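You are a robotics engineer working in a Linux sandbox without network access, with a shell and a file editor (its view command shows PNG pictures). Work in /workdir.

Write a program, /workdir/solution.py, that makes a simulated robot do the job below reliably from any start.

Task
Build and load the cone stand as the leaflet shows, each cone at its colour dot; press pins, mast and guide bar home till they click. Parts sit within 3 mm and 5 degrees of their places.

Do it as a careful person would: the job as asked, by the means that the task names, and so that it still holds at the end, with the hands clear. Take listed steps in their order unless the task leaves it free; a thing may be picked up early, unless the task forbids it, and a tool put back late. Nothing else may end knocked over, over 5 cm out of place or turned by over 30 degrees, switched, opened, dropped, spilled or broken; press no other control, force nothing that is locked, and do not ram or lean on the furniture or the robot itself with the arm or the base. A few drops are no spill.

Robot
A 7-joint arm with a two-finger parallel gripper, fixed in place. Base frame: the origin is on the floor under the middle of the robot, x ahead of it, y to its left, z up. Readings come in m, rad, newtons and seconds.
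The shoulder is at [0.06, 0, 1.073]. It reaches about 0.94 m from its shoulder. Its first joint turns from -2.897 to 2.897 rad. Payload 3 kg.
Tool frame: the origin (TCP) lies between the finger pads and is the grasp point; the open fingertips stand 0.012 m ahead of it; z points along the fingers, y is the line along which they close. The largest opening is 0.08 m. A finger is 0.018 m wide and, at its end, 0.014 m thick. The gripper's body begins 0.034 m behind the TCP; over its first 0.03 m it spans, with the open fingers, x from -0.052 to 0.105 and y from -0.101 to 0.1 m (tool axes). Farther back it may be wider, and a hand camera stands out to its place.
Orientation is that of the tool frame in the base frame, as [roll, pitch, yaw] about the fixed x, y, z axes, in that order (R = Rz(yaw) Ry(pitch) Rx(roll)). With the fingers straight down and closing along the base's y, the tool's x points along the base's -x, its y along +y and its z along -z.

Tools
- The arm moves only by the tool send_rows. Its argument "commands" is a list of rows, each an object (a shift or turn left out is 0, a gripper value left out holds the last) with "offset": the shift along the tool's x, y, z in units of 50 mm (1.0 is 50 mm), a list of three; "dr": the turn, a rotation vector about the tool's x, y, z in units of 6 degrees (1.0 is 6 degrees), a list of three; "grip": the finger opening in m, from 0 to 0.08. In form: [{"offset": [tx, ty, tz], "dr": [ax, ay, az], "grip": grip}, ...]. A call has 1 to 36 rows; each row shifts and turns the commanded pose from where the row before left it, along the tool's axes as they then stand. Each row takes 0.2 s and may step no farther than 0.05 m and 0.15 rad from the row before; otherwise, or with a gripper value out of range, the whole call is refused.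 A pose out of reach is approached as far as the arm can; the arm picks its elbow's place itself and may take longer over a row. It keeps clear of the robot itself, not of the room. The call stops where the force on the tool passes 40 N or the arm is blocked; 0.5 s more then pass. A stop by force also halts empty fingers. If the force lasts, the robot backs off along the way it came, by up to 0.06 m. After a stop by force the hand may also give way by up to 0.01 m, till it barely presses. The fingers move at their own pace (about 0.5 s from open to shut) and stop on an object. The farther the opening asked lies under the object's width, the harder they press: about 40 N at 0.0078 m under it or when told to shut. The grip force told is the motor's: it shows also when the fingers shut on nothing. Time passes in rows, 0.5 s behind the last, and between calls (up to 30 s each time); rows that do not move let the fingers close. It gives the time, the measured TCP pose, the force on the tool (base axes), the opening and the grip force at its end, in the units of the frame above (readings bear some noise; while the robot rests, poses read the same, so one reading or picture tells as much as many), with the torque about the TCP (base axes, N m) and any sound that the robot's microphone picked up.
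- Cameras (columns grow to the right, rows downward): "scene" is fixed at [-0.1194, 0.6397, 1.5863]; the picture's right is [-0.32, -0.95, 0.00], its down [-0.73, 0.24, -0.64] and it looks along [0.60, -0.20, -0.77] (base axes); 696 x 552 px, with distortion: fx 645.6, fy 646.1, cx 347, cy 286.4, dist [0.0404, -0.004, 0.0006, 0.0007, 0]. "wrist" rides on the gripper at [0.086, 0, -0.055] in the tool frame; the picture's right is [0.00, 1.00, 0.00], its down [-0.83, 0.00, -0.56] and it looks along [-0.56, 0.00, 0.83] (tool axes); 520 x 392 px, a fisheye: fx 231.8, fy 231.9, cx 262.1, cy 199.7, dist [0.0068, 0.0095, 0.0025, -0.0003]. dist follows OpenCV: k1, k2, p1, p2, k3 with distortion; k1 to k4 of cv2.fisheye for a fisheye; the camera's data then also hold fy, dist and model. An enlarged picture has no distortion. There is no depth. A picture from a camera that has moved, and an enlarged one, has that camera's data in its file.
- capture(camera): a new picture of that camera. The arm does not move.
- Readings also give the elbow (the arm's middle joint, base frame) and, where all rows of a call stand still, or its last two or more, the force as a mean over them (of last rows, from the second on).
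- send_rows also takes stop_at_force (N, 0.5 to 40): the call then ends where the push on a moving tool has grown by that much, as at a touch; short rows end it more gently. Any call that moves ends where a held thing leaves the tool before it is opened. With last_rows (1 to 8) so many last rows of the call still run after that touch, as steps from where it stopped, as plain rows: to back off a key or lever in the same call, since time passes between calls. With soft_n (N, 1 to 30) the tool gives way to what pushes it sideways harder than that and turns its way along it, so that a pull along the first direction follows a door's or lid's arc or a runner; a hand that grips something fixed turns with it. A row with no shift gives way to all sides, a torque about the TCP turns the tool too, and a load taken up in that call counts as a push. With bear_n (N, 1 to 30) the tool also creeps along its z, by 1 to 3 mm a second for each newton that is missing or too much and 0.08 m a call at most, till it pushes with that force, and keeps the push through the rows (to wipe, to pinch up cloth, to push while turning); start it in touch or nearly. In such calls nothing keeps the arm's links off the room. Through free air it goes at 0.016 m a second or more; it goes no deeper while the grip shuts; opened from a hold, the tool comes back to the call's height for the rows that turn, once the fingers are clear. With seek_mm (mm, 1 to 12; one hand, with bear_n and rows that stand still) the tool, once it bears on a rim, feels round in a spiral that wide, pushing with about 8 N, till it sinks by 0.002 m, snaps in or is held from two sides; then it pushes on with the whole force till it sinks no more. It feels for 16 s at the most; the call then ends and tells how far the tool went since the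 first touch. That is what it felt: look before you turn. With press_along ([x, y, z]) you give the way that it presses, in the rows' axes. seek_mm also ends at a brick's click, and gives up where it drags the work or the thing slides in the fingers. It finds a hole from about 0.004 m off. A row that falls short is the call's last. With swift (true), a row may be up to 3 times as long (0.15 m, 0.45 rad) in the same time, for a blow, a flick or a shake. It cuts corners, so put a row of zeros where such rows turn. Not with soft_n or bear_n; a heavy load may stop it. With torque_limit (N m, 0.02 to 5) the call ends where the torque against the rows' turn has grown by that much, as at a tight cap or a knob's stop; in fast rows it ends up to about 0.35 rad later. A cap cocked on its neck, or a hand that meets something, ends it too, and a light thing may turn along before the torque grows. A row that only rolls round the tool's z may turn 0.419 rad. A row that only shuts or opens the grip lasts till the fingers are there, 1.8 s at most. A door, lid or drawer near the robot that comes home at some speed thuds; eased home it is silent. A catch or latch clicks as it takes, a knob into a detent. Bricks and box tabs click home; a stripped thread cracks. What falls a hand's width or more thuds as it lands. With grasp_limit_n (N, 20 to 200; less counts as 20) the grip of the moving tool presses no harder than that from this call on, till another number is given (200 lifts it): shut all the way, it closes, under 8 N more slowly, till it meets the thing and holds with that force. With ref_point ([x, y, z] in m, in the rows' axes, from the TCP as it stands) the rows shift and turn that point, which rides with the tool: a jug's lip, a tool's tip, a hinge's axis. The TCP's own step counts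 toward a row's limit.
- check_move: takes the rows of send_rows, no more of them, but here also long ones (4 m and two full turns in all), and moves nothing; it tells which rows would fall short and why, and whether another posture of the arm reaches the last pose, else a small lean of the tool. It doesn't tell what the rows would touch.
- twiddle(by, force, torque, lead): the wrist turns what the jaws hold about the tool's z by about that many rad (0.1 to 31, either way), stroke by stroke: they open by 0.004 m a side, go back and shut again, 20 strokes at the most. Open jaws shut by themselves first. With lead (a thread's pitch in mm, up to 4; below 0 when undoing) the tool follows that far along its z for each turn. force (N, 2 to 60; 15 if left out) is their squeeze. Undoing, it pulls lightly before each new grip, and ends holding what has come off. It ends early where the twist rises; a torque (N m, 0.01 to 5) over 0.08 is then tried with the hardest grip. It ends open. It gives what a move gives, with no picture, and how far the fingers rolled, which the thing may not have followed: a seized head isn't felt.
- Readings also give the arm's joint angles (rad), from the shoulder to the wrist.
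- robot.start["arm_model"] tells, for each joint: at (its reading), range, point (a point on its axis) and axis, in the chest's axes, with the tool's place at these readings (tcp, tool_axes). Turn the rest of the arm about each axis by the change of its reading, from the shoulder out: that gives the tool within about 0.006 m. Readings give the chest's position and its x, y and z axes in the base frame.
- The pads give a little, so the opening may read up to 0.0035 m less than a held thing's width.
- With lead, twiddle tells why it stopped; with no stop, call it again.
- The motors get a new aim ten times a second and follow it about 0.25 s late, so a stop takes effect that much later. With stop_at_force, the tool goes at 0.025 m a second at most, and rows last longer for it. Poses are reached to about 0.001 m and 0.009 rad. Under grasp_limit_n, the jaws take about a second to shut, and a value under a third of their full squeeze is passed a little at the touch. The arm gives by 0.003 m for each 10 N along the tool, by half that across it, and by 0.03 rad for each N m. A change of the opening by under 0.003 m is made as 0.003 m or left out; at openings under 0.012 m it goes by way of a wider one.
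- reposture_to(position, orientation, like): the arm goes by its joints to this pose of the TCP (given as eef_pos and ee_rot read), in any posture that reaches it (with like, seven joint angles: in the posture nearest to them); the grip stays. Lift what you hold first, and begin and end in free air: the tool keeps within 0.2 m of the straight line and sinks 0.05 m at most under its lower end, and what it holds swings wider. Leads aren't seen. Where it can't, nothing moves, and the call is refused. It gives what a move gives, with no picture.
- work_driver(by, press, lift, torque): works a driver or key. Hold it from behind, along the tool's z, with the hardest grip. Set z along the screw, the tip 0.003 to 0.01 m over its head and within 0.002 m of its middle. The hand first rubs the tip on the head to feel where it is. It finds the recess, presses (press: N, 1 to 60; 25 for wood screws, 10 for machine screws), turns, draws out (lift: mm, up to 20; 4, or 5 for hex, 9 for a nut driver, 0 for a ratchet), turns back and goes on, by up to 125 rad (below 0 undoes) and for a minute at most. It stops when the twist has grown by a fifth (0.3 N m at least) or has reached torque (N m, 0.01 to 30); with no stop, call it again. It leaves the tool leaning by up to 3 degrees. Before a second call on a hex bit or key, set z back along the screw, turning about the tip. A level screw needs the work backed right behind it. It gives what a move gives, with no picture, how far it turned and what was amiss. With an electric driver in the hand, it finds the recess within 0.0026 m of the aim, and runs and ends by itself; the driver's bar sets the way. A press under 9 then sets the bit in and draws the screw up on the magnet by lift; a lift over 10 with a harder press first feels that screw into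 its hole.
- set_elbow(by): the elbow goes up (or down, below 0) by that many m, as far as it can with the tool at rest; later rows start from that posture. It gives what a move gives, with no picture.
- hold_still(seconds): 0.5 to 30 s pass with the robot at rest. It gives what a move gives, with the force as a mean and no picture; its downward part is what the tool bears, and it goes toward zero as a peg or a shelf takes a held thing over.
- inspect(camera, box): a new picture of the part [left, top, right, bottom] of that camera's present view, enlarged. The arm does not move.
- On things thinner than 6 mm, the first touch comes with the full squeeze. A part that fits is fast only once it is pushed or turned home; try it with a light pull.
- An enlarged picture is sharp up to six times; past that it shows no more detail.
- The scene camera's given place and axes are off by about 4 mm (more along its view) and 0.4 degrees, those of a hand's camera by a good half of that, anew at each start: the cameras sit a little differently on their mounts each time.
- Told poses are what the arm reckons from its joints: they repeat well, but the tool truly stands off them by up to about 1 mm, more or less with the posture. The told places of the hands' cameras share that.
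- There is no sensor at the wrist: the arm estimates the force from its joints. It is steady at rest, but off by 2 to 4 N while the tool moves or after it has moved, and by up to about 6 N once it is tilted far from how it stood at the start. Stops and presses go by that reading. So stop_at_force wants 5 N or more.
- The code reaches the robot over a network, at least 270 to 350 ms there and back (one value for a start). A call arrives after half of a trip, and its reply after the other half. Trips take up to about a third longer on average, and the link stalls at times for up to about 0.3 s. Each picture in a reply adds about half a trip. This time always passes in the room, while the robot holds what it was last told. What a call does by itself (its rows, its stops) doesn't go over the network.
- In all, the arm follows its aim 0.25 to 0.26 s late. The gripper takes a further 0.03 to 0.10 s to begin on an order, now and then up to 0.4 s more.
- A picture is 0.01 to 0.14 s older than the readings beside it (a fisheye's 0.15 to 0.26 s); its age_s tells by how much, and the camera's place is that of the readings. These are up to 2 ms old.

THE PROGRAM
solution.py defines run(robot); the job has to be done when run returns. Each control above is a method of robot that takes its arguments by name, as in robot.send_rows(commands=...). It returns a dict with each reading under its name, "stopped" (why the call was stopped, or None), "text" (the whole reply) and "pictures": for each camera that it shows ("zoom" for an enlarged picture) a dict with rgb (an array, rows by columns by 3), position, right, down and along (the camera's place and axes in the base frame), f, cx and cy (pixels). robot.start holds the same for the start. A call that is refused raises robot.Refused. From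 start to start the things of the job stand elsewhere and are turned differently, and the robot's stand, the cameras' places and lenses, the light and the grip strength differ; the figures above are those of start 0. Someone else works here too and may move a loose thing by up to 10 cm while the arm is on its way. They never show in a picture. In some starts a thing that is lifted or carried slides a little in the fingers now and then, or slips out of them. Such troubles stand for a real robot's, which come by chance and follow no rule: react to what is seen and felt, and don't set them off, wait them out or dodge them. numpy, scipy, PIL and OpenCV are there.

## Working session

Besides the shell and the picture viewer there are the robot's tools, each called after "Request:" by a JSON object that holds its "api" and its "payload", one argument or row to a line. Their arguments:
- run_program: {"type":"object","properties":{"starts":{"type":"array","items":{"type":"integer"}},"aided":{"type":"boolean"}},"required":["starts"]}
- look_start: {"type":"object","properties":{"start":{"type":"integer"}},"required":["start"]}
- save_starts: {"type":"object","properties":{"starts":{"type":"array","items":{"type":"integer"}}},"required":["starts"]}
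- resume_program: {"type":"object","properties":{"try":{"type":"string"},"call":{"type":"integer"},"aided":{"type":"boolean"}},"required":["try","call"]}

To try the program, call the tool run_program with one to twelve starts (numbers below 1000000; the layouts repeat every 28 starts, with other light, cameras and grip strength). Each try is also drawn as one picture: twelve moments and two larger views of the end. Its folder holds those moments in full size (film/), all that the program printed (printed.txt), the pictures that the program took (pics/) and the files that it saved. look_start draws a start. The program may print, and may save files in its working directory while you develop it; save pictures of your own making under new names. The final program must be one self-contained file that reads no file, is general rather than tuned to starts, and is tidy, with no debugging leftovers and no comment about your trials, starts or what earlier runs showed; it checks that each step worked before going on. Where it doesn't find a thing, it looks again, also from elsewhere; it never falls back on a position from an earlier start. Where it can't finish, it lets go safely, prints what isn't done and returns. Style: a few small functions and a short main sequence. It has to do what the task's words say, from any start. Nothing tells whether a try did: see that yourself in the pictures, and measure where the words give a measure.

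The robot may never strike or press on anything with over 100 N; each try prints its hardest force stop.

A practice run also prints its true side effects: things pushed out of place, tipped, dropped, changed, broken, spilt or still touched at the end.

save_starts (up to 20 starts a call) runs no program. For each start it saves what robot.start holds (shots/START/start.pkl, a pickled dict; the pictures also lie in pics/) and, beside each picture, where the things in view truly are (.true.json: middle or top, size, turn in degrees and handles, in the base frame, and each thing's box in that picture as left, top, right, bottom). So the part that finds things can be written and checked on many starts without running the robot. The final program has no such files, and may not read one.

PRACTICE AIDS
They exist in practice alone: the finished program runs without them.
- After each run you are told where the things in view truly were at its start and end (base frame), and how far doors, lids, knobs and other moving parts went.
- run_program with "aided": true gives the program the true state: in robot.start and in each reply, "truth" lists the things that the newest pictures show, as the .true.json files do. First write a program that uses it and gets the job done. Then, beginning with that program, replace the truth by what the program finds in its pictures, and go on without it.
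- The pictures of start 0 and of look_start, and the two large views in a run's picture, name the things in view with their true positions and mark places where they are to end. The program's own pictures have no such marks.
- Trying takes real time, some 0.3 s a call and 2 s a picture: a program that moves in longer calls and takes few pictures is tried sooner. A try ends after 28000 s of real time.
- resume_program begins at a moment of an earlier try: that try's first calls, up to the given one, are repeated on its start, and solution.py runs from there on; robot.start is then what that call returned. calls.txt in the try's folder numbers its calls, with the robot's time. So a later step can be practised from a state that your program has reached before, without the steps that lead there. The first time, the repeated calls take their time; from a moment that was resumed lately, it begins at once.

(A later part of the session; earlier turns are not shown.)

```bash
cd /workdir; cat src/40_fit.py src/50_arm.py src/60_base.py
```

```text
# ---------------------------------------------------------------- fitting outlines to pictures

STEPS = np.arange(-12, 13)


def outline(shape, pose, view):
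    """The edge points that a camera sees, and their outward normals across the line of sight."""
    sight = pose.inv(view.pose.p) - shape.at
    a, b = (shape.face_a * sight).sum(1) > 0, (shape.face_b * sight).sum(1) > 0
    keep = np.flatnonzero(((a != b) & shape.convex) | (a & b & shape.sharp))
    for box in shape.bulk:
        walls = (box[:, None] - shape.at[keep]) / sight[keep]
        keep = keep[np.maximum(walls.min(0).max(1), 0) > walls.max(0).min(1)]
    keep = keep[view.shows(view.pixels(pose(shape.at[keep])))]
    normal = unit(np.cross(shape.along[keep], sight[keep]))
    normal *= np.where(((shape.face_a[keep] + shape.face_b[keep]) * normal).sum(1) < 0, -1, 1)[:, None]
    return pose(shape.at[keep]), normal @ pose.R.T


def edge_strength(view, points, normals, step):
    """Edges met across each outline point: their offsets (in steps) and strengths (0 to 1)."""
    at = view.pixels(points)
    across = view.pixels(points + normals * step) - at
    image = view.blurred(0.6 * np.median(np.linalg.norm(across, axis=1)))
    line = at[:, None] + across[:, None] * np.arange(STEPS[0] - 2, STEPS[-1] + 3)[:, None]
    aside = across[:, None, ::-1] * (1.5, -1.5)
    left, right = sample(image, line + aside), sample(image, line - aside)
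    seen = (left + right + sample(image, line)) / 3
    level = np.sqrt(np.median(seen.mean(2), axis=1)[:, None] / 128 + 0.1)
    change = np.linalg.norm(seen[:, 2:] - seen[:, :-2], axis=2) / level
    slant = np.linalg.norm(left - right, axis=2)[:, 1:-1] / level
    before, here, after = change[:, :-2], change[:, 1:-1], change[:, 2:]
    offset = STEPS + np.clip((after - before) / (2 * np.maximum(2 * here - before - after, 1e-6)), -0.5, 0.5)
    clear = np.maximum(here - slant[:, 1:-1], 0) ** 2
    return offset, clear / (clear + 12 ** 2) * (here >= before) * (here > after)


def best_step(slopes, offsets, strengths, so_far, wide):
    """The step of the pose that brings most outline points onto edges, and how well each then lies on one."""
    table = np.pad(np.minimum(ndimage.gaussian_filter1d(strengths, 1, axis=1, mode="constant"), 0.4), ((0, 0), (1, 1)))

    def best(tries):
        index = np.clip(np.round(tries @ slopes.T) - STEPS[0] + 1, 0, len(STEPS) + 1).astype(int)
        return tries[(table[np.arange(len(table)), index].mean(1) - 0.002 * ((so_far + tries) ** 2).sum(1)).argmax()]

    def near(width):
        return strengths * np.exp(-0.5 * ((offsets - (slopes @ step)[:, None]) / width) ** 2)

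    step, random = np.zeros(6), np.random.default_rng(0)
    for scale in np.array([1, 0.5, 0.25])[:3 * wide] * min(1, 9 / np.abs(slopes).sum(1).mean()):
        step = best(np.r_[[step], step + random.normal(size=(400, 6)) * scale])
    for way in np.linalg.eigh(slopes.T @ slopes)[1].T[::-1]:
        step = best(step + np.linspace(-8, 8, 17)[:, None] * way / max(np.abs(slopes @ way).max(), 5))
    for width in (2, 1.5, 1.5, 1, 1, 1):
        pull = near(width)
        weight = pull.sum(1) / (pull.sum(1) + 0.3) / (4 * width ** 2)
        aim = (pull * offsets).sum(1) / (pull.sum(1) + 1e-9)
        step = np.linalg.solve((slopes.T * weight) @ slopes + np.eye(6), slopes.T @ (weight * aim) - so_far)
    return step, near(2).max(1)


def descend(shape, guess, views, frame, spread, finest):
    """Step from coarse edges to fine ones; the pose reached, and the share of the outline that lies on an edge."""
    local, total = frame.inv @ guess, np.zeros(6)
    sway = np.linalg.norm(np.cross(local(shape.at)[::7, None], np.diag(spread[3:])), axis=2).max()
    pitch = max(np.linalg.norm(spread[:3]) + sway, 4 * finest) / 6
    for stage, pitch in enumerate([pitch, *np.geomspace(pitch, finest, 2 + int(np.log2(max(pitch / finest, 1))))]):
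        now, found = frame.nudged(total * spread), []
        for view in views:
            at, normal = outline(shape, now @ local, view)
            if len(at):
                slopes = np.c_[normal @ now.R, np.cross(at - now.p, normal) @ now.R] * spread / pitch
                found.append((slopes, *edge_strength(view, at, normal, pitch)))
        if sum(len(one[0]) for one in found) < 20:
            return guess, 0.0
        step, on_edge = best_step(*map(np.concatenate, zip(*found)), total, stage < 2)
        total = total + step
    return frame.nudged(total * spread) @ local, float(on_edge.sum() / (len(on_edge) + 30))


def fit(shape, guess, views, frame, shifts, turns, finest=0.15 * MM, tries=0):
    """The pose that lays the outline on the pictures' edges, and how well it does.

    The guess may be off by about `shifts` (mm) along and `turns` (degrees) round the axes of `frame`.
    Further tries set out from near the guess and from near the best pose so far.
    """
    spread, random = np.r_[np.multiply(shifts, MM), np.multiply(turns, DEG)], np.random.default_rng(0)
    best = descend(shape, guess, views, frame, spread, finest)
    for number in range(tries):
        start = frame.nudged(random.normal(size=6) * spread * 0.7 * (number > 0)) @ frame.inv @ (guess, best[0])[number % 2]
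        best = fittest([best, descend(shape, start, views, frame, 0.4 * spread, finest)])
    return best


def refit(part, views, shifts, turns, finest=0.15 * MM, tries=0):
    """The part where the pictures show it, and how well it fits.  It may be off across and up, in lean and in yaw."""
    kind, shape = part.kind, part.kind.shape
    frame = Pose(part.middle, turn(Z * np.arctan2(part.along[1], part.along[0])))
    if part.planted:
        frame.p, shape = part.pose(Z * kind.sunk / 2), edges_of(shape, shape.at[:, 2] > kind.sunk)
    turns = (turns[0] * (4 if kind is BAR else 1), turns[0], 0 if kind.round and part.upright else turns[1])
    pose, quality = fit(shape, part.pose, views, frame, (shifts[0], *shifts), turns, finest, tries)
    return Part(kind, pose), quality


def fittest(fits):
    return max(fits, key=lambda one: one[1])


def end_for_end(part, views):
    """A pin has to go in by its blunt end, and only the outlines of its ends tell which that is."""
    def quality(pin):
        return sum(fit(end, pin.pose, views, pin.pose, (0.4, 0.4, 1), (0, 0, 0), 0.1 * MM, 3)[1] for end in PIN_ENDS)

    return part.flipped if part.kind is PIN and quality(part.flipped) > quality(part) + 0.03 else part


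# ---------------------------------------------------------------- the arm

LENS = Pose((0.086, 0, -0.055), np.c_[Y, turn(Y * -34.2 * DEG) @ -X, turn(Y * -34.2 * DEG) @ Z])
PALM = block((-21, 21), (-102, 102), (-100, -34), 6)
HAND = np.r_[PALM, block((-32, 32), (-102, 102), (-100, -60), 8), block((-52, -31), (-18, 18), (-85, -47), 6),
             block((75, 107), (-14, 14), (-80, -47), 6), block((30, 80), (-6, 6), (-100, -66), 6),
             block((-46, 46), (-65, 90), (-160, -100), 10), block((-48, 48), (-48, 48), (-270, -160), 12)]
FINGER = np.r_[block((-9.5, 9.5), (0, 14), (-8, 12), 4), block((-10.5, 10.5), (0, 26), (-36, -8), 4)]
BALL = unit(block((-1, 1), (-1, 1), (-1, 1), 0.3))


def fingers(opening):
    return [(FINGER + Y * opening / 2) * (1, side, 1) for side in (1, -1)]


def facing(yaw, tilt=0.0):
    """Tool axes with the fingers down, the camera looking toward `yaw` and the tips swung that way by `tilt`."""
    return turn(Z * yaw) @ turn(Y * (np.pi - tilt))


def yaw_of(R):
    return np.arctan2(-R[0, 1], R[1, 1])


def wrapped(a):
    return (a + np.pi) % (2 * np.pi) - np.pi


class Joints:
    """The arm's joints: they tell in advance which poses it reaches, and where its wrist then is."""

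    def __init__(self, start):
        model = start["arm_model"]
        chest = Pose(start["chest position"], np.transpose(start["chest axes"]))
        self.at, (self.low, self.high) = np.array(model["at"]), np.transpose(model["range"]) + [[0.1], [-0.1]]
        self.low[3] = 0.75  # the elbow keeps a little bend
        self.points, self.axes = chest(model["point"]), np.array(model["axis"]) @ chest.R.T
        self.tool = chest @ Pose(model["tcp"], np.transpose(model["tool_axes"]))

    def bearing(self, pose):
        return np.arctan2(*(pose.p - self.points[0])[1::-1])

    def twist(self, pose):
        """Roughly the last joint's angle at a pose."""
        middle = (self.low[6] + self.high[6]) / 2
        return middle + wrapped(self.bearing(pose) - yaw_of(pose.R) - middle)

    def forward(self, q):
        R, p, points, axes = np.tile(np.eye(3), (len(q), 1, 1)), np.zeros((len(q), 3)), [], []
        for j in range(7):
            axes.append(R @ self.axes[j])
            points.append(R @ self.points[j] + p)
            step = Rotation.from_rotvec(axes[j] * (q[:, j:j + 1] - self.at[j])).as_matrix()
            R, p = step @ R, np.einsum("nij,nj->ni", step, p - points[j]) + points[j]
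        return R @ self.tool.p + p, R @ self.tool.R, np.stack(points, 1), np.stack(axes, 1)

    def solve(self, poses, q=None):
        """For each pose: whether it is reached, the joint angles, and points on the wrist."""
        goal_p, goal_R = np.array([pose.p for pose in poses]), np.array([pose.R for pose in poses])
        if q is None:
            q = np.array([(self.bearing(pose), 0.3, 0, 1.8, 0, 1.0, self.twist(pose)) for pose in poses])
        for _ in range(20):
            p, R, points, axes = self.forward(q)
            miss = np.c_[goal_p - p, 0.3 * Rotation.from_matrix(goal_R @ R.swapaxes(1, 2)).as_rotvec()]
            J = np.concatenate([np.cross(axes, p[:, None] - points), 0.3 * axes], 2)
            step = (J @ np.linalg.solve(J.swapaxes(1, 2) @ J + 2e-4 * np.eye(6), miss[..., None]))[..., 0]
            q = np.clip(q + step / np.maximum(np.abs(step).max(1, keepdims=True) / 0.4, 1), self.low, self.high)
        wrist = [points[:, 5, None] + axes[:, 5, None] * side + 0.055 * BALL for side in (-0.06, 0, 0.06)]
        return np.linalg.norm(miss, axis=1) < 1.5 * MM, q, np.concatenate(wrist, 1)

    def allow(self, path):
        """Whether each pose of a path is reached, if need be from the posture at the pose before."""
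        reached, q, _ = self.solve(path)
        return reached.all() or (reached | self.solve(path, np.r_[q[:1], q[:-1]])[0]).all()

    def effort(self, q):
        """What speaks against postures: joints near their ends, a swung elbow, a straight or twisted wrist."""
        cramp = np.maximum(0.35 - np.minimum(q - self.low, self.high - q), 0).sum(1)
        wound = (q[:, 6] < self.low[6] + 0.25) | (q[:, 6] > self.high[6] - 0.25)
        return 2 * cramp + 2 * wound + q[:, 2] ** 2 + 2 * np.maximum(0.2 - q[:, 5], 0) + 0.05 * q[:, 6] ** 2

    def line(self, a, b, step=0.04):
        """Poses that ease from a to b in a straight line, turning the way that the last joint allows."""
        spin = wrapped(self.bearing(b) - self.bearing(a)) - self.twist(b) + self.twist(a)
        lean = Rotation.from_matrix(a.R.T @ turn(-Z * spin) @ b.R).as_rotvec()
        rows = max(np.linalg.norm(b.p - a.p), 0.3 * (abs(spin) + np.linalg.norm(lean))) / step
        pace = np.ones(max(int(np.ceil(rows)), 1) + (rows > 1.5))
        if len(pace) > 2:
            pace[[0, -1]] = 0.5
        return [Pose(a.p + (b.p - a.p) * t, turn(Z * spin * t) @ a.R @ turn(lean * t))
                for t in np.cumsum(pace) / pace.sum()]


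def as_rows(path):
    steps = [a.inv @ b for a, b in zip(path, path[1:])]
    return [{"offset": (s.p / 0.05).tolist(), "dr": (Rotation.from_matrix(s.R).as_rotvec() / (6 * DEG)).tolist()}
            for s in steps]


class Arm:
    """Moves the tool and takes pictures.  `pose` is where the tool was last sent, as the wrist camera tells it."""

    def __init__(self, robot):
        self.robot, self.reading, self.joints = robot, robot.start, Joints(robot.start)
        self.fisheye, self.mount = View(robot.start["pictures"]["wrist"]), np.zeros(6)
        self.offset, self.clicked = Pose((0, 0, 0)), False
        self.centre = np.zeros(3)  # where pictures show the middle between the fingers, in the tool's frame
        self.pose = self.measured

    @property
    def reckoned(self):
        return Pose(self.reading["eef_pos"], Rotation.from_euler("xyz", self.reading["ee_rot"]).as_matrix())

    @property
    def measured(self):
        return self.offset @ self.reckoned

    @property
    def opening(self):
        return self.reading["gripper_width"]

    def follow(self, path, grip=None, **options):
        """Run through the poses; False if something stopped the tool on the way."""
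        for first in range(0, len(path), 36):
            part = path[first:first + 36]
            rows = as_rows([self.pose, *part])
            if grip is not None:
                rows[0]["grip"] = float(grip)
            self.reading = self.robot.send_rows(commands=rows, **options)
            self.clicked |= "snap" in str(self.reading.get("heard"))
            if self.reading["stopped"] or any("out of reach" in key for key in self.reading):
                self.pose = self.measured
                return False
            self.pose = part[-1]
        return True

    def go(self, *stops, step=0.04, **options):
        """Move in straight lines from stop to stop, and come to rest at each."""
        legs = zip((self.pose, *stops), stops)
        return self.follow([pose for a, b in legs for pose in [*self.joints.line(a, b, step), b]], **options)

    def ease(self, *stops, **options):
        """Like `go`, but making up for how far the tool now stands off."""
        self.pose = self.measured
        return self.go(*stops, **options)

    def settle(self, pose):
        """Go to a pose as exactly as can be."""
        self.go(pose)
        for _ in range(3):
            if np.linalg.norm((self.measured.p - pose.p)[:2]) > 0.35 * MM:
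                self.ease(pose)

    def feel(self, way, reach):
        """Bear lightly on a rim and feel round for the hole."""
        self.follow([self.pose] * 2, bear_n=9, seek_mm=reach, press_along=(way @ self.pose.R).tolist())
        self.pose = self.measured

    @property
    def askew(self):
        """Whether the elbow has wandered to one side."""
        return abs(self.reading["joint angles"][2]) > 0.7

    def straighten(self):
        like = self.joints.solve([self.pose])[1][0].tolist()
        with suppress(self.robot.Refused):
            self.reading = self.robot.reposture_to(position=self.reading["eef_pos"], orientation=self.reading["ee_rot"], like=like)
            self.pose = self.measured

    def grip(self, opening):
        if not self.follow([self.pose] * 4, grip=opening, grasp_limit_n=200):
            self.follow([self.pose] * 3, grip=opening)

    def holds(self, kind):
        """Whether the fingers press on something that wide.  On felt the force flickers, so it is read again."""
        for _ in range(2):
            if self.reading["gripper_force"] < 0.7:
                self.reading = self.robot.hold_still(seconds=0.5)
        return self.opening > kind.width / 2 and self.reading["gripper_force"] >= 0.7

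    def looks(self, part):
        """An enlarged picture of a part, and of a long part a second one of what lies near its foot."""
        skin = part.skin
        reach = np.linalg.norm(skin - part.pose.p, axis=1)
        return [self.look(points) for points in [skin, skin[reach < 0.055]][:1 + (reach.max() > 0.125)]]

    def look(self, points=None):
        """A wrist picture, enlarged round the points if some are given and in view."""
        low = high = [0, 0]
        if points is not None:
            self.fisheye.pose = (self.pose @ LENS).nudged(self.mount)
            pixels, size = self.fisheye.pixels(points), self.fisheye.hidden.shape[::-1]
            low, high = np.clip([pixels.min(0) - 12, pixels.max(0) + 12], 0, size).astype(int).tolist()
        if min(np.subtract(high, low)) < 10:
            view = View(self.robot.capture(camera="wrist")["pictures"]["wrist"], self.mount)
        else:
            view = View(self.robot.inspect(camera="wrist", box=low + high)["pictures"]["zoom"], self.mount)
        self.pose = view.told @ LENS.inv
        self.offset = self.pose @ self.reckoned.inv
        for body in [PALM, *fingers(self.opening)]:
            view.hide(self.pose(body))
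        return view


# ---------------------------------------------------------------- finding the base

MARKS = np.r_[HOLES, DOTS]
BASE_HEIGHT = 0.77  # roughly; the spacing of the marks tells it exactly


def spots(view, size):
    """Pixels of the round spots, about `size` pixels wide, that stand out from a plain ground."""
    ground = cv2.medianBlur(view.rgb, 2 * int(1.5 * size) + 1)
    depth = 1 - (view.blurred(0.7) / (ground + 1.0)).min(-1)
    labels, found = ndimage.label(depth > 0.22)[0], [np.zeros((0, 2))]
    for number, box in enumerate(ndimage.find_objects(labels), 1):
        spot = labels[box] == number
        if 0.1 < spot.sum() / size ** 2 < 3 and spot.mean() > 0.55:
            weight = np.clip(depth[box] / np.percentile(depth[box][spot], 40) - 0.2, 0, 0.6)
            y, x = ndimage.center_of_mass(weight * ndimage.binary_dilation(spot))
            found.append([(x + box[1].start, y + box[0].start)])
    return np.concatenate(found)


def find_marks(view, height):
    """The base's rough pose from one picture and the pixels of its marks (nan where not seen), or None."""
    middle = view.on_level(np.array([view.rgb.shape[1::-1]]) / 2, height)
    pixels = spots(view, min(9 * MM * view.f[0] / view.pose.inv(middle)[0, 2], 40))
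    places = view.on_level(pixels, height)
    colours = sample(view.blurred(0.7), pixels[None])[0].max(1) if len(pixels) else []
    best, most = None, 6
    for a, b in itertools.permutations(places, 2):
        scale = np.linalg.norm(b - a) / np.linalg.norm(HOLES[3] - HOLES[0])
        if abs(scale - 1) < 0.08:
            base = Pose((a + b) / 2, np.c_[unit(b - a), np.cross(Z, unit(b - a)), Z])
            local = base.inv(places) / scale
            base.p = view.pose.p + (base.p - view.pose.p) / scale
            misses, index = cKDTree(local).query(MARKS)
            seen, on_base = misses < 4 * MM, (np.abs(local[:, :2]) < (0.145, 0.038)).all(1).sum()
            worth = 1.5 * seen.sum() - 0.5 * on_base
            if worth >= most and colours[index[:4]].mean() < colours[index[4:]].mean():
                best, most = (base, np.where(seen[:, None], pixels[index], np.nan)), worth
    return best


def base_guesses(arm):
    """Rough poses of the base: from the scene camera, then from both cameras as the arm swings over the table."""
    start, views = arm.pose, [View(arm.robot.start["pictures"]["scene"])]
    for bearing in (20, 50, 80, -10, -40, None):
        yield from (found[0] for found in (find_marks(view, BASE_HEIGHT) for view in views) if found)
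        if bearing is not None:
            arm.go(Pose((0, 0, 0), turn(Z * bearing * DEG)) @ Pose(start.p + 0.05 * X, facing(0)))
            views = [View(arm.robot.capture(camera="scene")["pictures"]["scene"]),
                     arm.look(arm.pose(grid((-0.2, 0.05), (-0.2, 0.2), [0.25])))]


def measure_base(guess, sightings):
    """The base's pose and how the camera sits on its mount, from the marks seen from several sides."""
    def base_at(x):
        return guess.nudged(np.r_[x[6:9], 0, 0, x[9]])

    def misses(x):
        marks, errors = base_at(x)(MARKS), []
        for view, pixels in sightings:
            view.pose = view.told.nudged(x[:6])
            errors.append((view.pixels(marks) - pixels) / view.f * view.pose.inv(marks)[:, 2:])
        return np.r_[np.nan_to_num(np.ravel(errors)) / MM, x[:6] / 0.02]

    x = least_squares(misses, np.zeros(10), loss="soft_l1", f_scale=0.3, x_scale=MM).x
    return base_at(x), x[:6], np.percentile(np.abs(misses(x)), 90) * MM
```

```bash
cd /workdir; cat src/70_survey.py src/80_plan.py
```

```text
# ---------------------------------------------------------------- finding things on the table

def tints(view, base):
    """A picture's colours in the terms of COLOURS."""
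    logs = np.log(view.blurred(0.7) + 8)
    board = view.pixels(base(grid(np.arange(-0.38, 0.38, 0.01), np.arange(-0.14, 0.16, 0.01), [BOARD])))
    logs -= np.median(sample(logs, board[None])[0, view.shows(board)], axis=0)
    return logs @ np.array([[1, -1, 0], [0, -1, 1], [1 / 3, 1 / 3, 1 / 3]], "f4").T


def novelty(now, before):
    """How surely each pixel has changed between the tints of two pictures from one place."""
    around = np.ones((3, 3))
    change = np.maximum(np.maximum(now - cv2.dilate(before, around), cv2.erode(before, around) - now), 0)
    return cv2.GaussianBlur(np.minimum(np.linalg.norm(change * np.float32([12, 12, 6]), axis=-1), 1), (0, 0), 0.8)


def streaks(tint):
    """How clearly and which way a picture is streaked at each pixel: a vector at twice the angle of the slope."""
    y, x = np.gradient(tint[..., 2])
    across, diagonal, total = (cv2.GaussianBlur(one, (0, 0), 1.5) for one in (x * x - y * y, 2 * x * y, x * x + y * y))
    return np.dstack([across, diagonal]) / (total[..., None] + 0.05 ** 2)


class Volume:
    """The space over the table, and how each cell of it looks in pictures from several sides."""
    CELL, CORNER, SIZE = 5 * MM, np.array([-0.56, -0.24, TABLE]), (240, 130, 28)

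    def __init__(self, base, views, before=()):
        self.base, self.views, self.tints = base, views, [tints(view, base) for view in views]
        self.changes = [novelty(now, then) for now, then in zip(self.tints, before)]
        self.cells = self.CORNER + self.CELL * np.moveaxis(np.indices(self.SIZE), 0, -1)
        points = base(self.cells.reshape(self.SIZE[0], -1, 3))
        self.pixels = [view.pixels(points).astype("f4") for view in views]
        self.weights = np.float32([view.shows(pixels) * 0.3 / np.linalg.norm(points - view.pose.p, axis=-1)
                                   for view, pixels in zip(views, self.pixels)]).reshape(-1, *self.SIZE)

    def votes(self, images):
        return np.reshape([sample(*pair) for pair in zip(images, self.pixels)], self.weights.shape) * (self.weights > 0)

    def poll(self, images, doubt=0.3):
        return (self.votes(images) * self.weights).sum(0) / (doubt + self.weights.sum(0))

    def likeness(self, colour):
        middle, tolerance = np.float32(COLOURS[colour])
        return [np.exp(-0.7 * np.square(np.square((tint - middle) / tolerance)).sum(-1)) for tint in self.tints]

    def search(self, like, inside, outside, rests, least):
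        """Poses, best first, that put the points `inside` on high values of `like` and those `outside` on low ones."""
        like = np.pad(np.moveaxis(like, 2, 0), ((0, 0), (60, 60), (60, 60)), "edge")

        def mean_at(points):
            index = np.round((points - Z * TABLE) / self.CELL).astype(int) + (60, 60, 0)
            return sum(like[np.clip(k, 0, len(like) - 1), i:i + self.SIZE[0], j:j + self.SIZE[1]]
                       for i, j, k in index) / len(index)

        worth = np.array([mean_at(rest(inside)) - mean_at(rest(outside)) for rest in rests])
        best = worth.max(0)
        peaks = np.argwhere((best == ndimage.maximum_filter(best, 9)) & (best > least))
        return [self.base @ rests[worth[:, i, j].argmax()].shifted(self.cells[i, j, 0] * (1, 1, 0))
                for i, j in sorted(peaks, key=lambda peak: -best[tuple(peak)])]

    def guesses(self, kind, count, levels=(BOARD, TABLE)):
        """Where parts of a kind seem to stand or lie, going by their colour."""
        like, yaws = self.poll(self.likeness(kind.colour)), [turn(Z * a * DEG) for a in range(0, 360, 10)]
        if kind is BAR:
            along, top = np.arange(-0.125, 0.126, 0.01), [0.025]
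            inside = grid(along, [0], top)
            outside = np.r_[grid(along, (-0.015, 0.015), top), grid([-0.14, 0.14] * 8, [0], top)]
            ways = [[Pose(Z * z, turn(Z * a * DEG)) for z in levels for a in range(0, 180, 4)]]
            like, count = like * (np.abs(self.cells[..., :2]) > (0.17, 0.055)).any(-1), 1
        else:
            some = np.random.default_rng(0).choice(len(kind.shape.at), 80)
            at, outward = kind.shape.at[some], unit(kind.shape.face_a + kind.shape.face_b)[some]
            inside, outside = at - 3 * MM * outward, at + 10 * MM * outward
            lying = [Pose(Z * (z + kind.width / 2), R @ turn(X * np.pi / 2)) @ Pose(-Z * kind.length / 2)
                     for z in levels for R in yaws]
            ways = [[Pose(Z * z) for z in levels], lying][:1 if kind is PAD else 2]
        return [Part(kind, pose) for rests in ways for pose in self.search(like, inside, outside, rests, 0.12)[:count]]

    def newness(self, part):
        """How much the pictures have changed where they show a part."""
        return np.mean([sample(change, view.pixels(part.skin[None, ::5])) for change, view in zip(self.changes, self.views)])

    def best_line(self, images, length, relief):
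        """The middle and way of the line that runs along most streaks, of those that lie or lean on the relief."""
        def worth(lines):
            total, witnesses = 0, 3
            for view, image in zip(self.views, images):
                pixels = view.pixels(lines)
                x, y = np.moveaxis(unit(np.diff(pixels, axis=1)), -1, 0)
                seen = sample(image, (pixels[:, 1:] + pixels[:, :-1]) / 2)
                total += seen[..., 0] * (y * y - x * x) - seen[..., 1] * 2 * x * y
                witnesses += view.shows(pixels[:, 1:])
            sunk = TABLE - self.base.inv(lines)[..., 2].min(1)
            afloat = -np.minimum(relief.lift(lines[:, :7], 8 * MM), relief.lift(lines[:, 6:], 8 * MM)) - 25 * MM
            return np.sqrt(np.maximum(total, 0) / witnesses).mean(1) - 4 * np.maximum([sunk, afloat], 0).sum(0)

        random = np.random.default_rng(0)
        odds = self.poll([np.linalg.norm(image, axis=-1) for image in images], 1).astype(float).ravel() ** 4 + 1e-12
        middles = self.base(random.choice(self.cells.reshape(-1, 3), 10000, p=odds / odds.sum()))
        ways = unit(random.normal(size=middles.shape) * (1, 1, 0.5))
        for scale in np.geomspace(10, 1, 30) * MM:
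            across, along, sway = random.normal(size=(3, 2, *ways.shape)) * scale
            middles = np.concatenate([middles, *(middles + across / 2 + ways * along[..., :1] * 2)])
            ways = np.concatenate([ways, *unit(ways + sway * 2 / length)])
            order = np.argsort(-worth(middles[:, None] + ways[:, None] * np.linspace(-0.5, 0.5, 13)[:, None] * length))
            best = order[np.sort(np.unique(np.round(middles[order] / 0.012), axis=0, return_index=True)[1])[:500]]
            middles, ways = middles[best], ways[best]
        return middles[0], ways[0]

    def rods(self, kind, relief):
        """Where thin parts of a kind seem to lie, best first, going by the streaks that are new and not yet accounted for."""
        images = [streaks(tint) * (change * (view.hidden == 0))[..., None]
                  for tint, change, view in zip(self.tints, self.changes, self.views)]
        for _ in range(8):
            middle, way = self.best_line(images, np.ptp(kind.shape.skin @ kind.long_way), relief)
            rod = Part(kind, Pose(middle, heading(way)) @ Pose(Z * kind.length / 2, heading(kind.long_way)).inv)
            for view, image in zip(self.views, images):
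                cv2.polylines(image, [view.pixels(rod.core).astype("i4")], False, 0, 10)
            yield rod

    def cones_by_dots(self):
        """The kinds of cone in the order of the coloured dots."""
        white = np.array(COLOURS["white"][0])
        seen = np.median([sample(tint, view.pixels(self.base(DOTS))[None])[0] for view, tint in zip(self.views, self.tints)], 0)
        return max(itertools.permutations(CONES), key=lambda order: (
            unit((seen - white)[:, :2]) * unit(([COLOURS[kind.colour][0] for kind in order] - white)[:, :2])).sum())

    def furniture(self):
        """Points on top of the leaflet and the basket, which are found by how they cover the table."""
        x, y = np.moveaxis(self.cells[..., 0, :2], -1, 0)
        covered = (1 - self.votes(self.likeness("table")).max(0)[..., 0]) * ((np.abs(x) > 0.395) | (y > 0.175)) * (y > 0)
        basket = covered * (self.poll(self.likeness("green"))[..., :16].max(2) > 0.4) > 0.5
        basket = ndimage.binary_opening(ndimage.binary_closing(basket, iterations=3), np.ones((12, 12)))
        tops = self.cells[basket, 0][:, None] + block((-4, 4), (-4, 4), (99, 100), 2)
        rests = [Pose(Z * TABLE, turn(Z * a * DEG)) for a in range(-30, 31, 2)]
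        along = np.arange(-0.2, 0.21, 0.01)
        leaflet = self.search((covered * ~basket * (np.abs(x) < 0.4))[..., None], grid(along, (0.008, 0.03), [0]),
                              np.r_[grid(along, [-0.008], [0]), grid((-0.22, 0.22), (0.01, 0.02, 0.03, 0.04), [0])],
                              rests, 0.25)
        sheet = block((-215, 215), (0, 305), (0, 1), 1.5) @ turn(X * 60 * DEG).T
        return np.concatenate([self.base(tops.reshape(-1, 3)), *(pose(sheet) for pose in leaflet[:1])])


def jolted(part, random):
    """Another pose in which a part would look much the same."""
    kind, size = part.kind, np.linalg.norm(part.skin - part.middle, axis=1).max()
    sway, slide = {HOLDER: (0.8, 6), BAR: (0.01, 18)}.get(kind, (9 * MM / size, 6))
    if not kind.round:
        part = part.moved(0, part.along * random.uniform(0, 2 * np.pi))
    elif random.random() < 0.5:
        part = part.flipped
    return part.moved((random.normal(size=3) * 3 + part.along * random.normal() * slide) * MM, random.normal(size=3) * sway)


def recognise(guess, views, sure):
    """The part that fits best near a guess, and how well.  The tries end once the fit is `sure`."""
    random, bar = np.random.default_rng(0), guess.kind is BAR
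    best = refit(guess, views, (4, 4), (1 if bar else 5, 6), 0.4 * MM)
    for number in range(150 if bar and best[1] > 0.15 else 30):
        if best[1] >= sure:
            break
        other = jolted((guess, best[0], best[0])[number % 3], random)
        best = fittest([best, refit(other, views, (4, 4), (2, 2) if bar else (10, 10), 0.4 * MM)])
    return best


def convincing(part, quality):
    return quality > (0.1 if part.kind is BAR else 0.13)


def find(homes, guesses, views, ground):
    """The parts that fit the wide pictures well near their homes or the guesses, best first."""
    found = [refit(home, views, (1.5, 0.3), (0.5, 1), 0.4 * MM) for home in homes]
    for guess in guesses:
        if not any(quality > 0.2 + 0.1 * (part.kind is HOLDER) and same_place(part, guess) for part, quality in found):
            found.append(recognise(guess, views, 0))
            if guess.kind is HOLDER and found[-1][1] > 0.1:
                found.append(recognise(found[-1][0], views, 0.33))
    return apart(levelled(part, ground.base) for part, quality in sorted(found, key=lambda one: -one[1])
                 if convincing(part, quality) and ground.lift(part.skin, 2 * MM) > -6 * MM)


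def levelled(part, base):
    """A part that all but stands or lies on the base, the board, the table or a peg is taken to do so."""
    part = max(part.ends, key=lambda end: end.pose.axis[2])
    kind, axis = part.kind, part.pose.axis
    R = heading(axis) if kind.round else part.pose.R
    rest = axis * (1, 1, 0) if kind.sunk else Z
    if angle(axis, rest) < 4 * DEG:
        R = swing(axis, rest) @ R
    part = Part(kind, Pose(part.middle, R) @ Pose(-Z * kind.length / 2))
    gaps = np.array([0, BOARD, TABLE, *PEGS[:kind is PAD, 2]]) - base.inv(part.skin)[:, 2].min()
    gap = min(gaps, key=abs)
    return Part(kind, part.pose.shifted(Z * gap)) if abs(gap) < 4 * MM and (part.lying or not kind.sunk) else part


def same_place(a, b):
    return a.kind is b.kind and np.linalg.norm(a.middle - b.middle) < 0.03


def coincide(a, b):
    """Whether two finds may be one thing.  A stretch of a long thin part can pass for a shorter one."""
    return same_place(a, b) or a.kind.thin and b.kind.thin and np.median(cKDTree(b.core).query(a.core)[0]) < 8 * MM


def apart(parts):
    """The parts, without those that are in the place of an earlier one."""
    kept = []
    for part in parts:
        if not any(same_place(part, other) for other in kept):
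            kept.append(part)
    return kept


# ---------------------------------------------------------------- planning

class Relief:
    """The height of all that stands on the table."""
    CELL, CORNER, SIZE = 2 * MM, np.array([-0.7, -0.5]), np.array([700, 550])

    def __init__(self, base, points):
        self.base, self.top, self.widened = base, np.full(self.SIZE, TABLE, "f4"), {}
        self.add(points)

    def add(self, points):
        points = self.base.inv(points)
        np.maximum.at(self.top, self.index(points), points[:, 2])

    def index(self, points):
        cells = np.clip((points[..., :2] - self.CORNER) / self.CELL, 0, self.SIZE - 1).astype(int)
        return cells[..., 0], cells[..., 1]

    def lift(self, points, margin):
        """How far the points must be raised to be over all that comes within `margin` of them."""
        if margin not in self.widened:
            disc = cv2.getStructuringElement(cv2.MORPH_ELLIPSE, (2 * round(margin / self.CELL) + 1,) * 2)
            self.widened[margin] = cv2.dilate(self.top, disc)
        points = self.base.inv(points)
        return (self.widened[margin][self.index(points)] - points[..., 2]).max(-1)


def hand(opening):
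    """Points on the hand, with some room to spare ahead of its body."""
    return np.concatenate([HAND + 2 * MM * Z, *fingers(opening)])


Choice = namedtuple("Choice", "cost pose rise")
NO_CHOICE = Choice(np.inf, None, 0)


def best_pose(joints, relief, poses, body, give):
    """Of the tool poses, raised by at most `give` where need be, the one with most room and the easiest posture."""
    choices = []
    for pose in (pose for pose in poses if pose.axis[2] < -0.45):
        points = pose(body)
        rise = max(relief.lift(points, 4 * MM) + 2 * MM, 0)
        if rise <= give:
            tight = sum(relief.lift(points, margin * MM) > rise - MM for margin in (6, 8, 10))
            choices.append(Choice(0.4 * tight + rise / (give + MM), pose.shifted(Z * rise), rise))
    if choices:
        reached, q, wrists = joints.solve([choice.pose.shifted(Z * up) for up in (0, 0.1) for choice in choices])
        effort = np.where(reached, joints.effort(q), np.inf).reshape(2, -1).max(0)
        choices = [choice._replace(cost=choice.cost + more) for choice, more, wrist in zip(choices, effort, wrists)
                   if more < np.inf and relief.lift(wrist, 10 * MM) < -10 * MM]
    return min(choices, key=lambda choice: choice.cost, default=NO_CHOICE)


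def plan_release(joints, relief, load, seat, slack=0):
    """The tool pose at which to let go of the load, a part in the tool's frame, so that it ends on its seat."""
    poses = [seat.pose @ spin @ load.pose.inv for spin in load.kind.spins]
    give = 14 * MM if seat.lying else load.kind.slide
    return best_pose(joints, relief, poses, hand(load.kind.opening), give + slack)


def squared(load):
    """A part in the tool's frame as the closing fingers leave it: midway between them and square to them."""
    axis, height = unit(load.pose.axis * (1, 0, 1)), load.pose.inv.p[2]
    squares = [Pose(load.pose(Z * height) * (1, 0, 1), np.c_[np.cross(Y, axis), Y, axis] @ turn(Z * spin * DEG))
               for spin in ([0] if load.kind.round else range(0, 360, 90))]
    return Part(load.kind, max(squares, key=lambda one: np.trace(one.R.T @ load.pose.R)) @ Pose(-Z * height))


Hold = namedtuple("Hold", "cost end tool give")


def holds(part, seat):
    """The ways to hold a part on its way to its seat, those first in which the hand stays straightest."""
    kind, tilts, ways = part.kind, np.r_[-150:151:10, -45, 45] * DEG, []
    if seat.planted:
        tilts = tilts[tilts > -25 * DEG]  # or the camera would look along the rod
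    for end, tilt, roll, (height, side) in itertools.product(part.ends, tilts, kind.rolls, kind.grips):
        first, last = (abs(abs(tilt) - angle(one.pose.axis, Z)) for one in (end, seat))
        if max(first, last) < 63 * DEG:
            cost = (first ** 2 + last ** 2) / (35 * DEG) ** 2 + abs(roll) / 8 + 2 * (height != kind.grips[0][0])
            tool = Pose(Z * height, turn(Z * side * DEG) @ facing(0, tilt) @ turn(X * roll * DEG))
            fingertip = 12 * MM * np.cos(first) + 9.5 * MM * np.sin(first)
            bite = 1.5 * MM if end.lying and (kind.thin or seat.lying) else 6 * MM
            ways.append(Hold(cost, end, tool, fingertip - bite))
    return sorted(ways, key=lambda hold: hold.cost)


def plan_hold(joints, relief, hold):
    poses = [hold.end.pose @ spin @ hold.tool for spin in hold.end.kind.spins]
    return best_pose(joints, relief, poses, hand(hold.end.kind.opening), hold.give)


def plan_grasp(joints, relief, part, seat):
    """The tool pose at which to take a part so that it can be set on its seat."""
    best = NO_CHOICE
    for hold in holds(part, seat):
        if hold.cost >= best.cost:
            break
        grasp = plan_hold(joints, relief, hold)
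        if hold.cost + grasp.cost < best.cost:
            release = plan_release(joints, relief, squared(Part(part.kind, grasp.pose.inv @ hold.end.pose)), seat)
            best = min(best, grasp._replace(cost=hold.cost + grasp.cost + release.cost), key=lambda one: one.cost)
    return best


def plan_push(joints, relief, part, shift):
    """The tool pose from which shut fingers can push a lying part by a shift.  They may all but brush a wall."""
    way, skin, tips = unit(shift), part.skin, np.concatenate(fingers(0))
    tail = skin[skin @ way < (skin @ way).min() + 3 * MM]
    tail = np.r_[tail[:, :2].mean(0), max(tail[:, 2].min(), skin[:, 2].max() - 35 * MM)]
    body = np.r_[HAND, tips - 3.5 * MM * np.sign(tips) * (1, 1, 0)]
    for aside, (tilt, yaw) in itertools.product(np.array([0, 2, -2, 4, -4, 6, -6, 8, -8]) * MM,
                                                grid((0, 10, -10), range(0, 360, 90)) * DEG):
        R = facing(np.arctan2(way[1], way[0]) + yaw, tilt)
        front = tips[tips[:, 2] > 9 * MM - part.kind.width / 2] @ R.T
        pose = Pose(tail + np.cross(Z, way) * aside - way * ((front @ way).max() + 7 * MM) - Z * front[:, 2].min(), R)
        swept = np.concatenate(body + dotted(0 * shift, shift + way * 7 * MM, 6 * MM)[:, None] @ R)
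        choice = best_pose(joints, relief, [pose], np.r_[body, swept], 3 * MM)
        if choice.pose:
            return choice.pose
    return None


def free_spots(relief, part, lying):
    """Places on the board, the roomiest and nearest first, where a part can be put down and taken up again."""
    kind, lean, axis = part.kind, turn(Y * part.kind.topples * DEG * lying), part.pose.axis
    R = lean @ turn(Z * np.pi / 2 * (lying and kind is BAR))
    if kind is MAST and part.lying:
        R = turn(-Z * np.arctan2(axis[1], axis[0])) @ part.pose.R
    rest = Pose((0, 0, 0), swing(R[:, 2], lean[:, 2]) @ R) @ Pose(-Z * kind.length / 2)
    skin = rest(kind.shape.skin)
    floor = BOARD - skin[:, 2].min()
    places = sorted(grid(np.arange(-0.36, 0.37, 0.03), np.arange(-0.09, 0.14, 0.03), [floor]), key=np.linalg.norm)
    yaws = (0, 180, 270, 225, 315, 90) if lying else (0,) if kind.round else (0, 90, 45, 135)
    spots = [Pose(place, turn(Z * yaw * DEG)) for place, yaw in itertools.product(places, yaws)]
    for margin, tilt in ((30, 50), (12, 50), (12, 70), (12, 120)):
        height = kind.grips[0 if tilt < 90 else -1][0]
        tool = Pose(rest(Z * height) + Z * 14 * MM * lying, lean @ facing(0, tilt * DEG * lying))
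        body = np.r_[skin * (1, 1, 0) + Z * skin[:, 2].min(), tool(hand(kind.opening))]
        for spot in list(spots):
            if (np.abs(spot(skin[::20])[:, :2]) < (0.39, 0.15)).all() and relief.lift(relief.base(spot(body)), margin * MM) < MM:
                spots.remove(spot)
                yield Part(kind, relief.base @ spot @ rest)


def route(joints, relief, start, goal, body, floor):
    """Stops on a way that goes straight up, across over all things and if it can over `floor`, and straight down."""
    hub = Pose(relief.base(-0.06 * Y))
    for floor, by_hub, first, last in itertools.product((floor, TABLE), (0, 1), (0, 1), (0, 1)):
        out, home = ([end, Pose(end.p, facing(yaw_of(end.R)))][:1 + straighten] for end, straighten in ((start, first), (goal, last)))
        detour = [Pose(hub.p, turn(Z * (joints.bearing(hub) - joints.bearing(end))) @ end.R) for end in (out[-1], home[-1])]
        marks = out + detour * by_hub + home[::-1]
        level = [Pose(pose.p * (1, 1, 0), pose.R) for pose in marks]
        bodies = [pose(body) for a, b in zip(level, level[1:]) for pose in [a, *joints.line(a, b, 0.01)]]
        height = max(*(relief.lift(points, 14 * MM) + 12 * MM for points in bodies),
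                     hub.p[2] + floor - min(points[:, 2].min() for points in bodies))
        stops = [*(pose.shifted(Z * max(height - pose.p[2], 0)) for pose in marks), goal]
        if joints.allow([pose for a, b in zip(stops, stops[1:]) for pose in joints.line(a, b)]):
            return stops
    raise Trouble("the arm has no clear way there")
```

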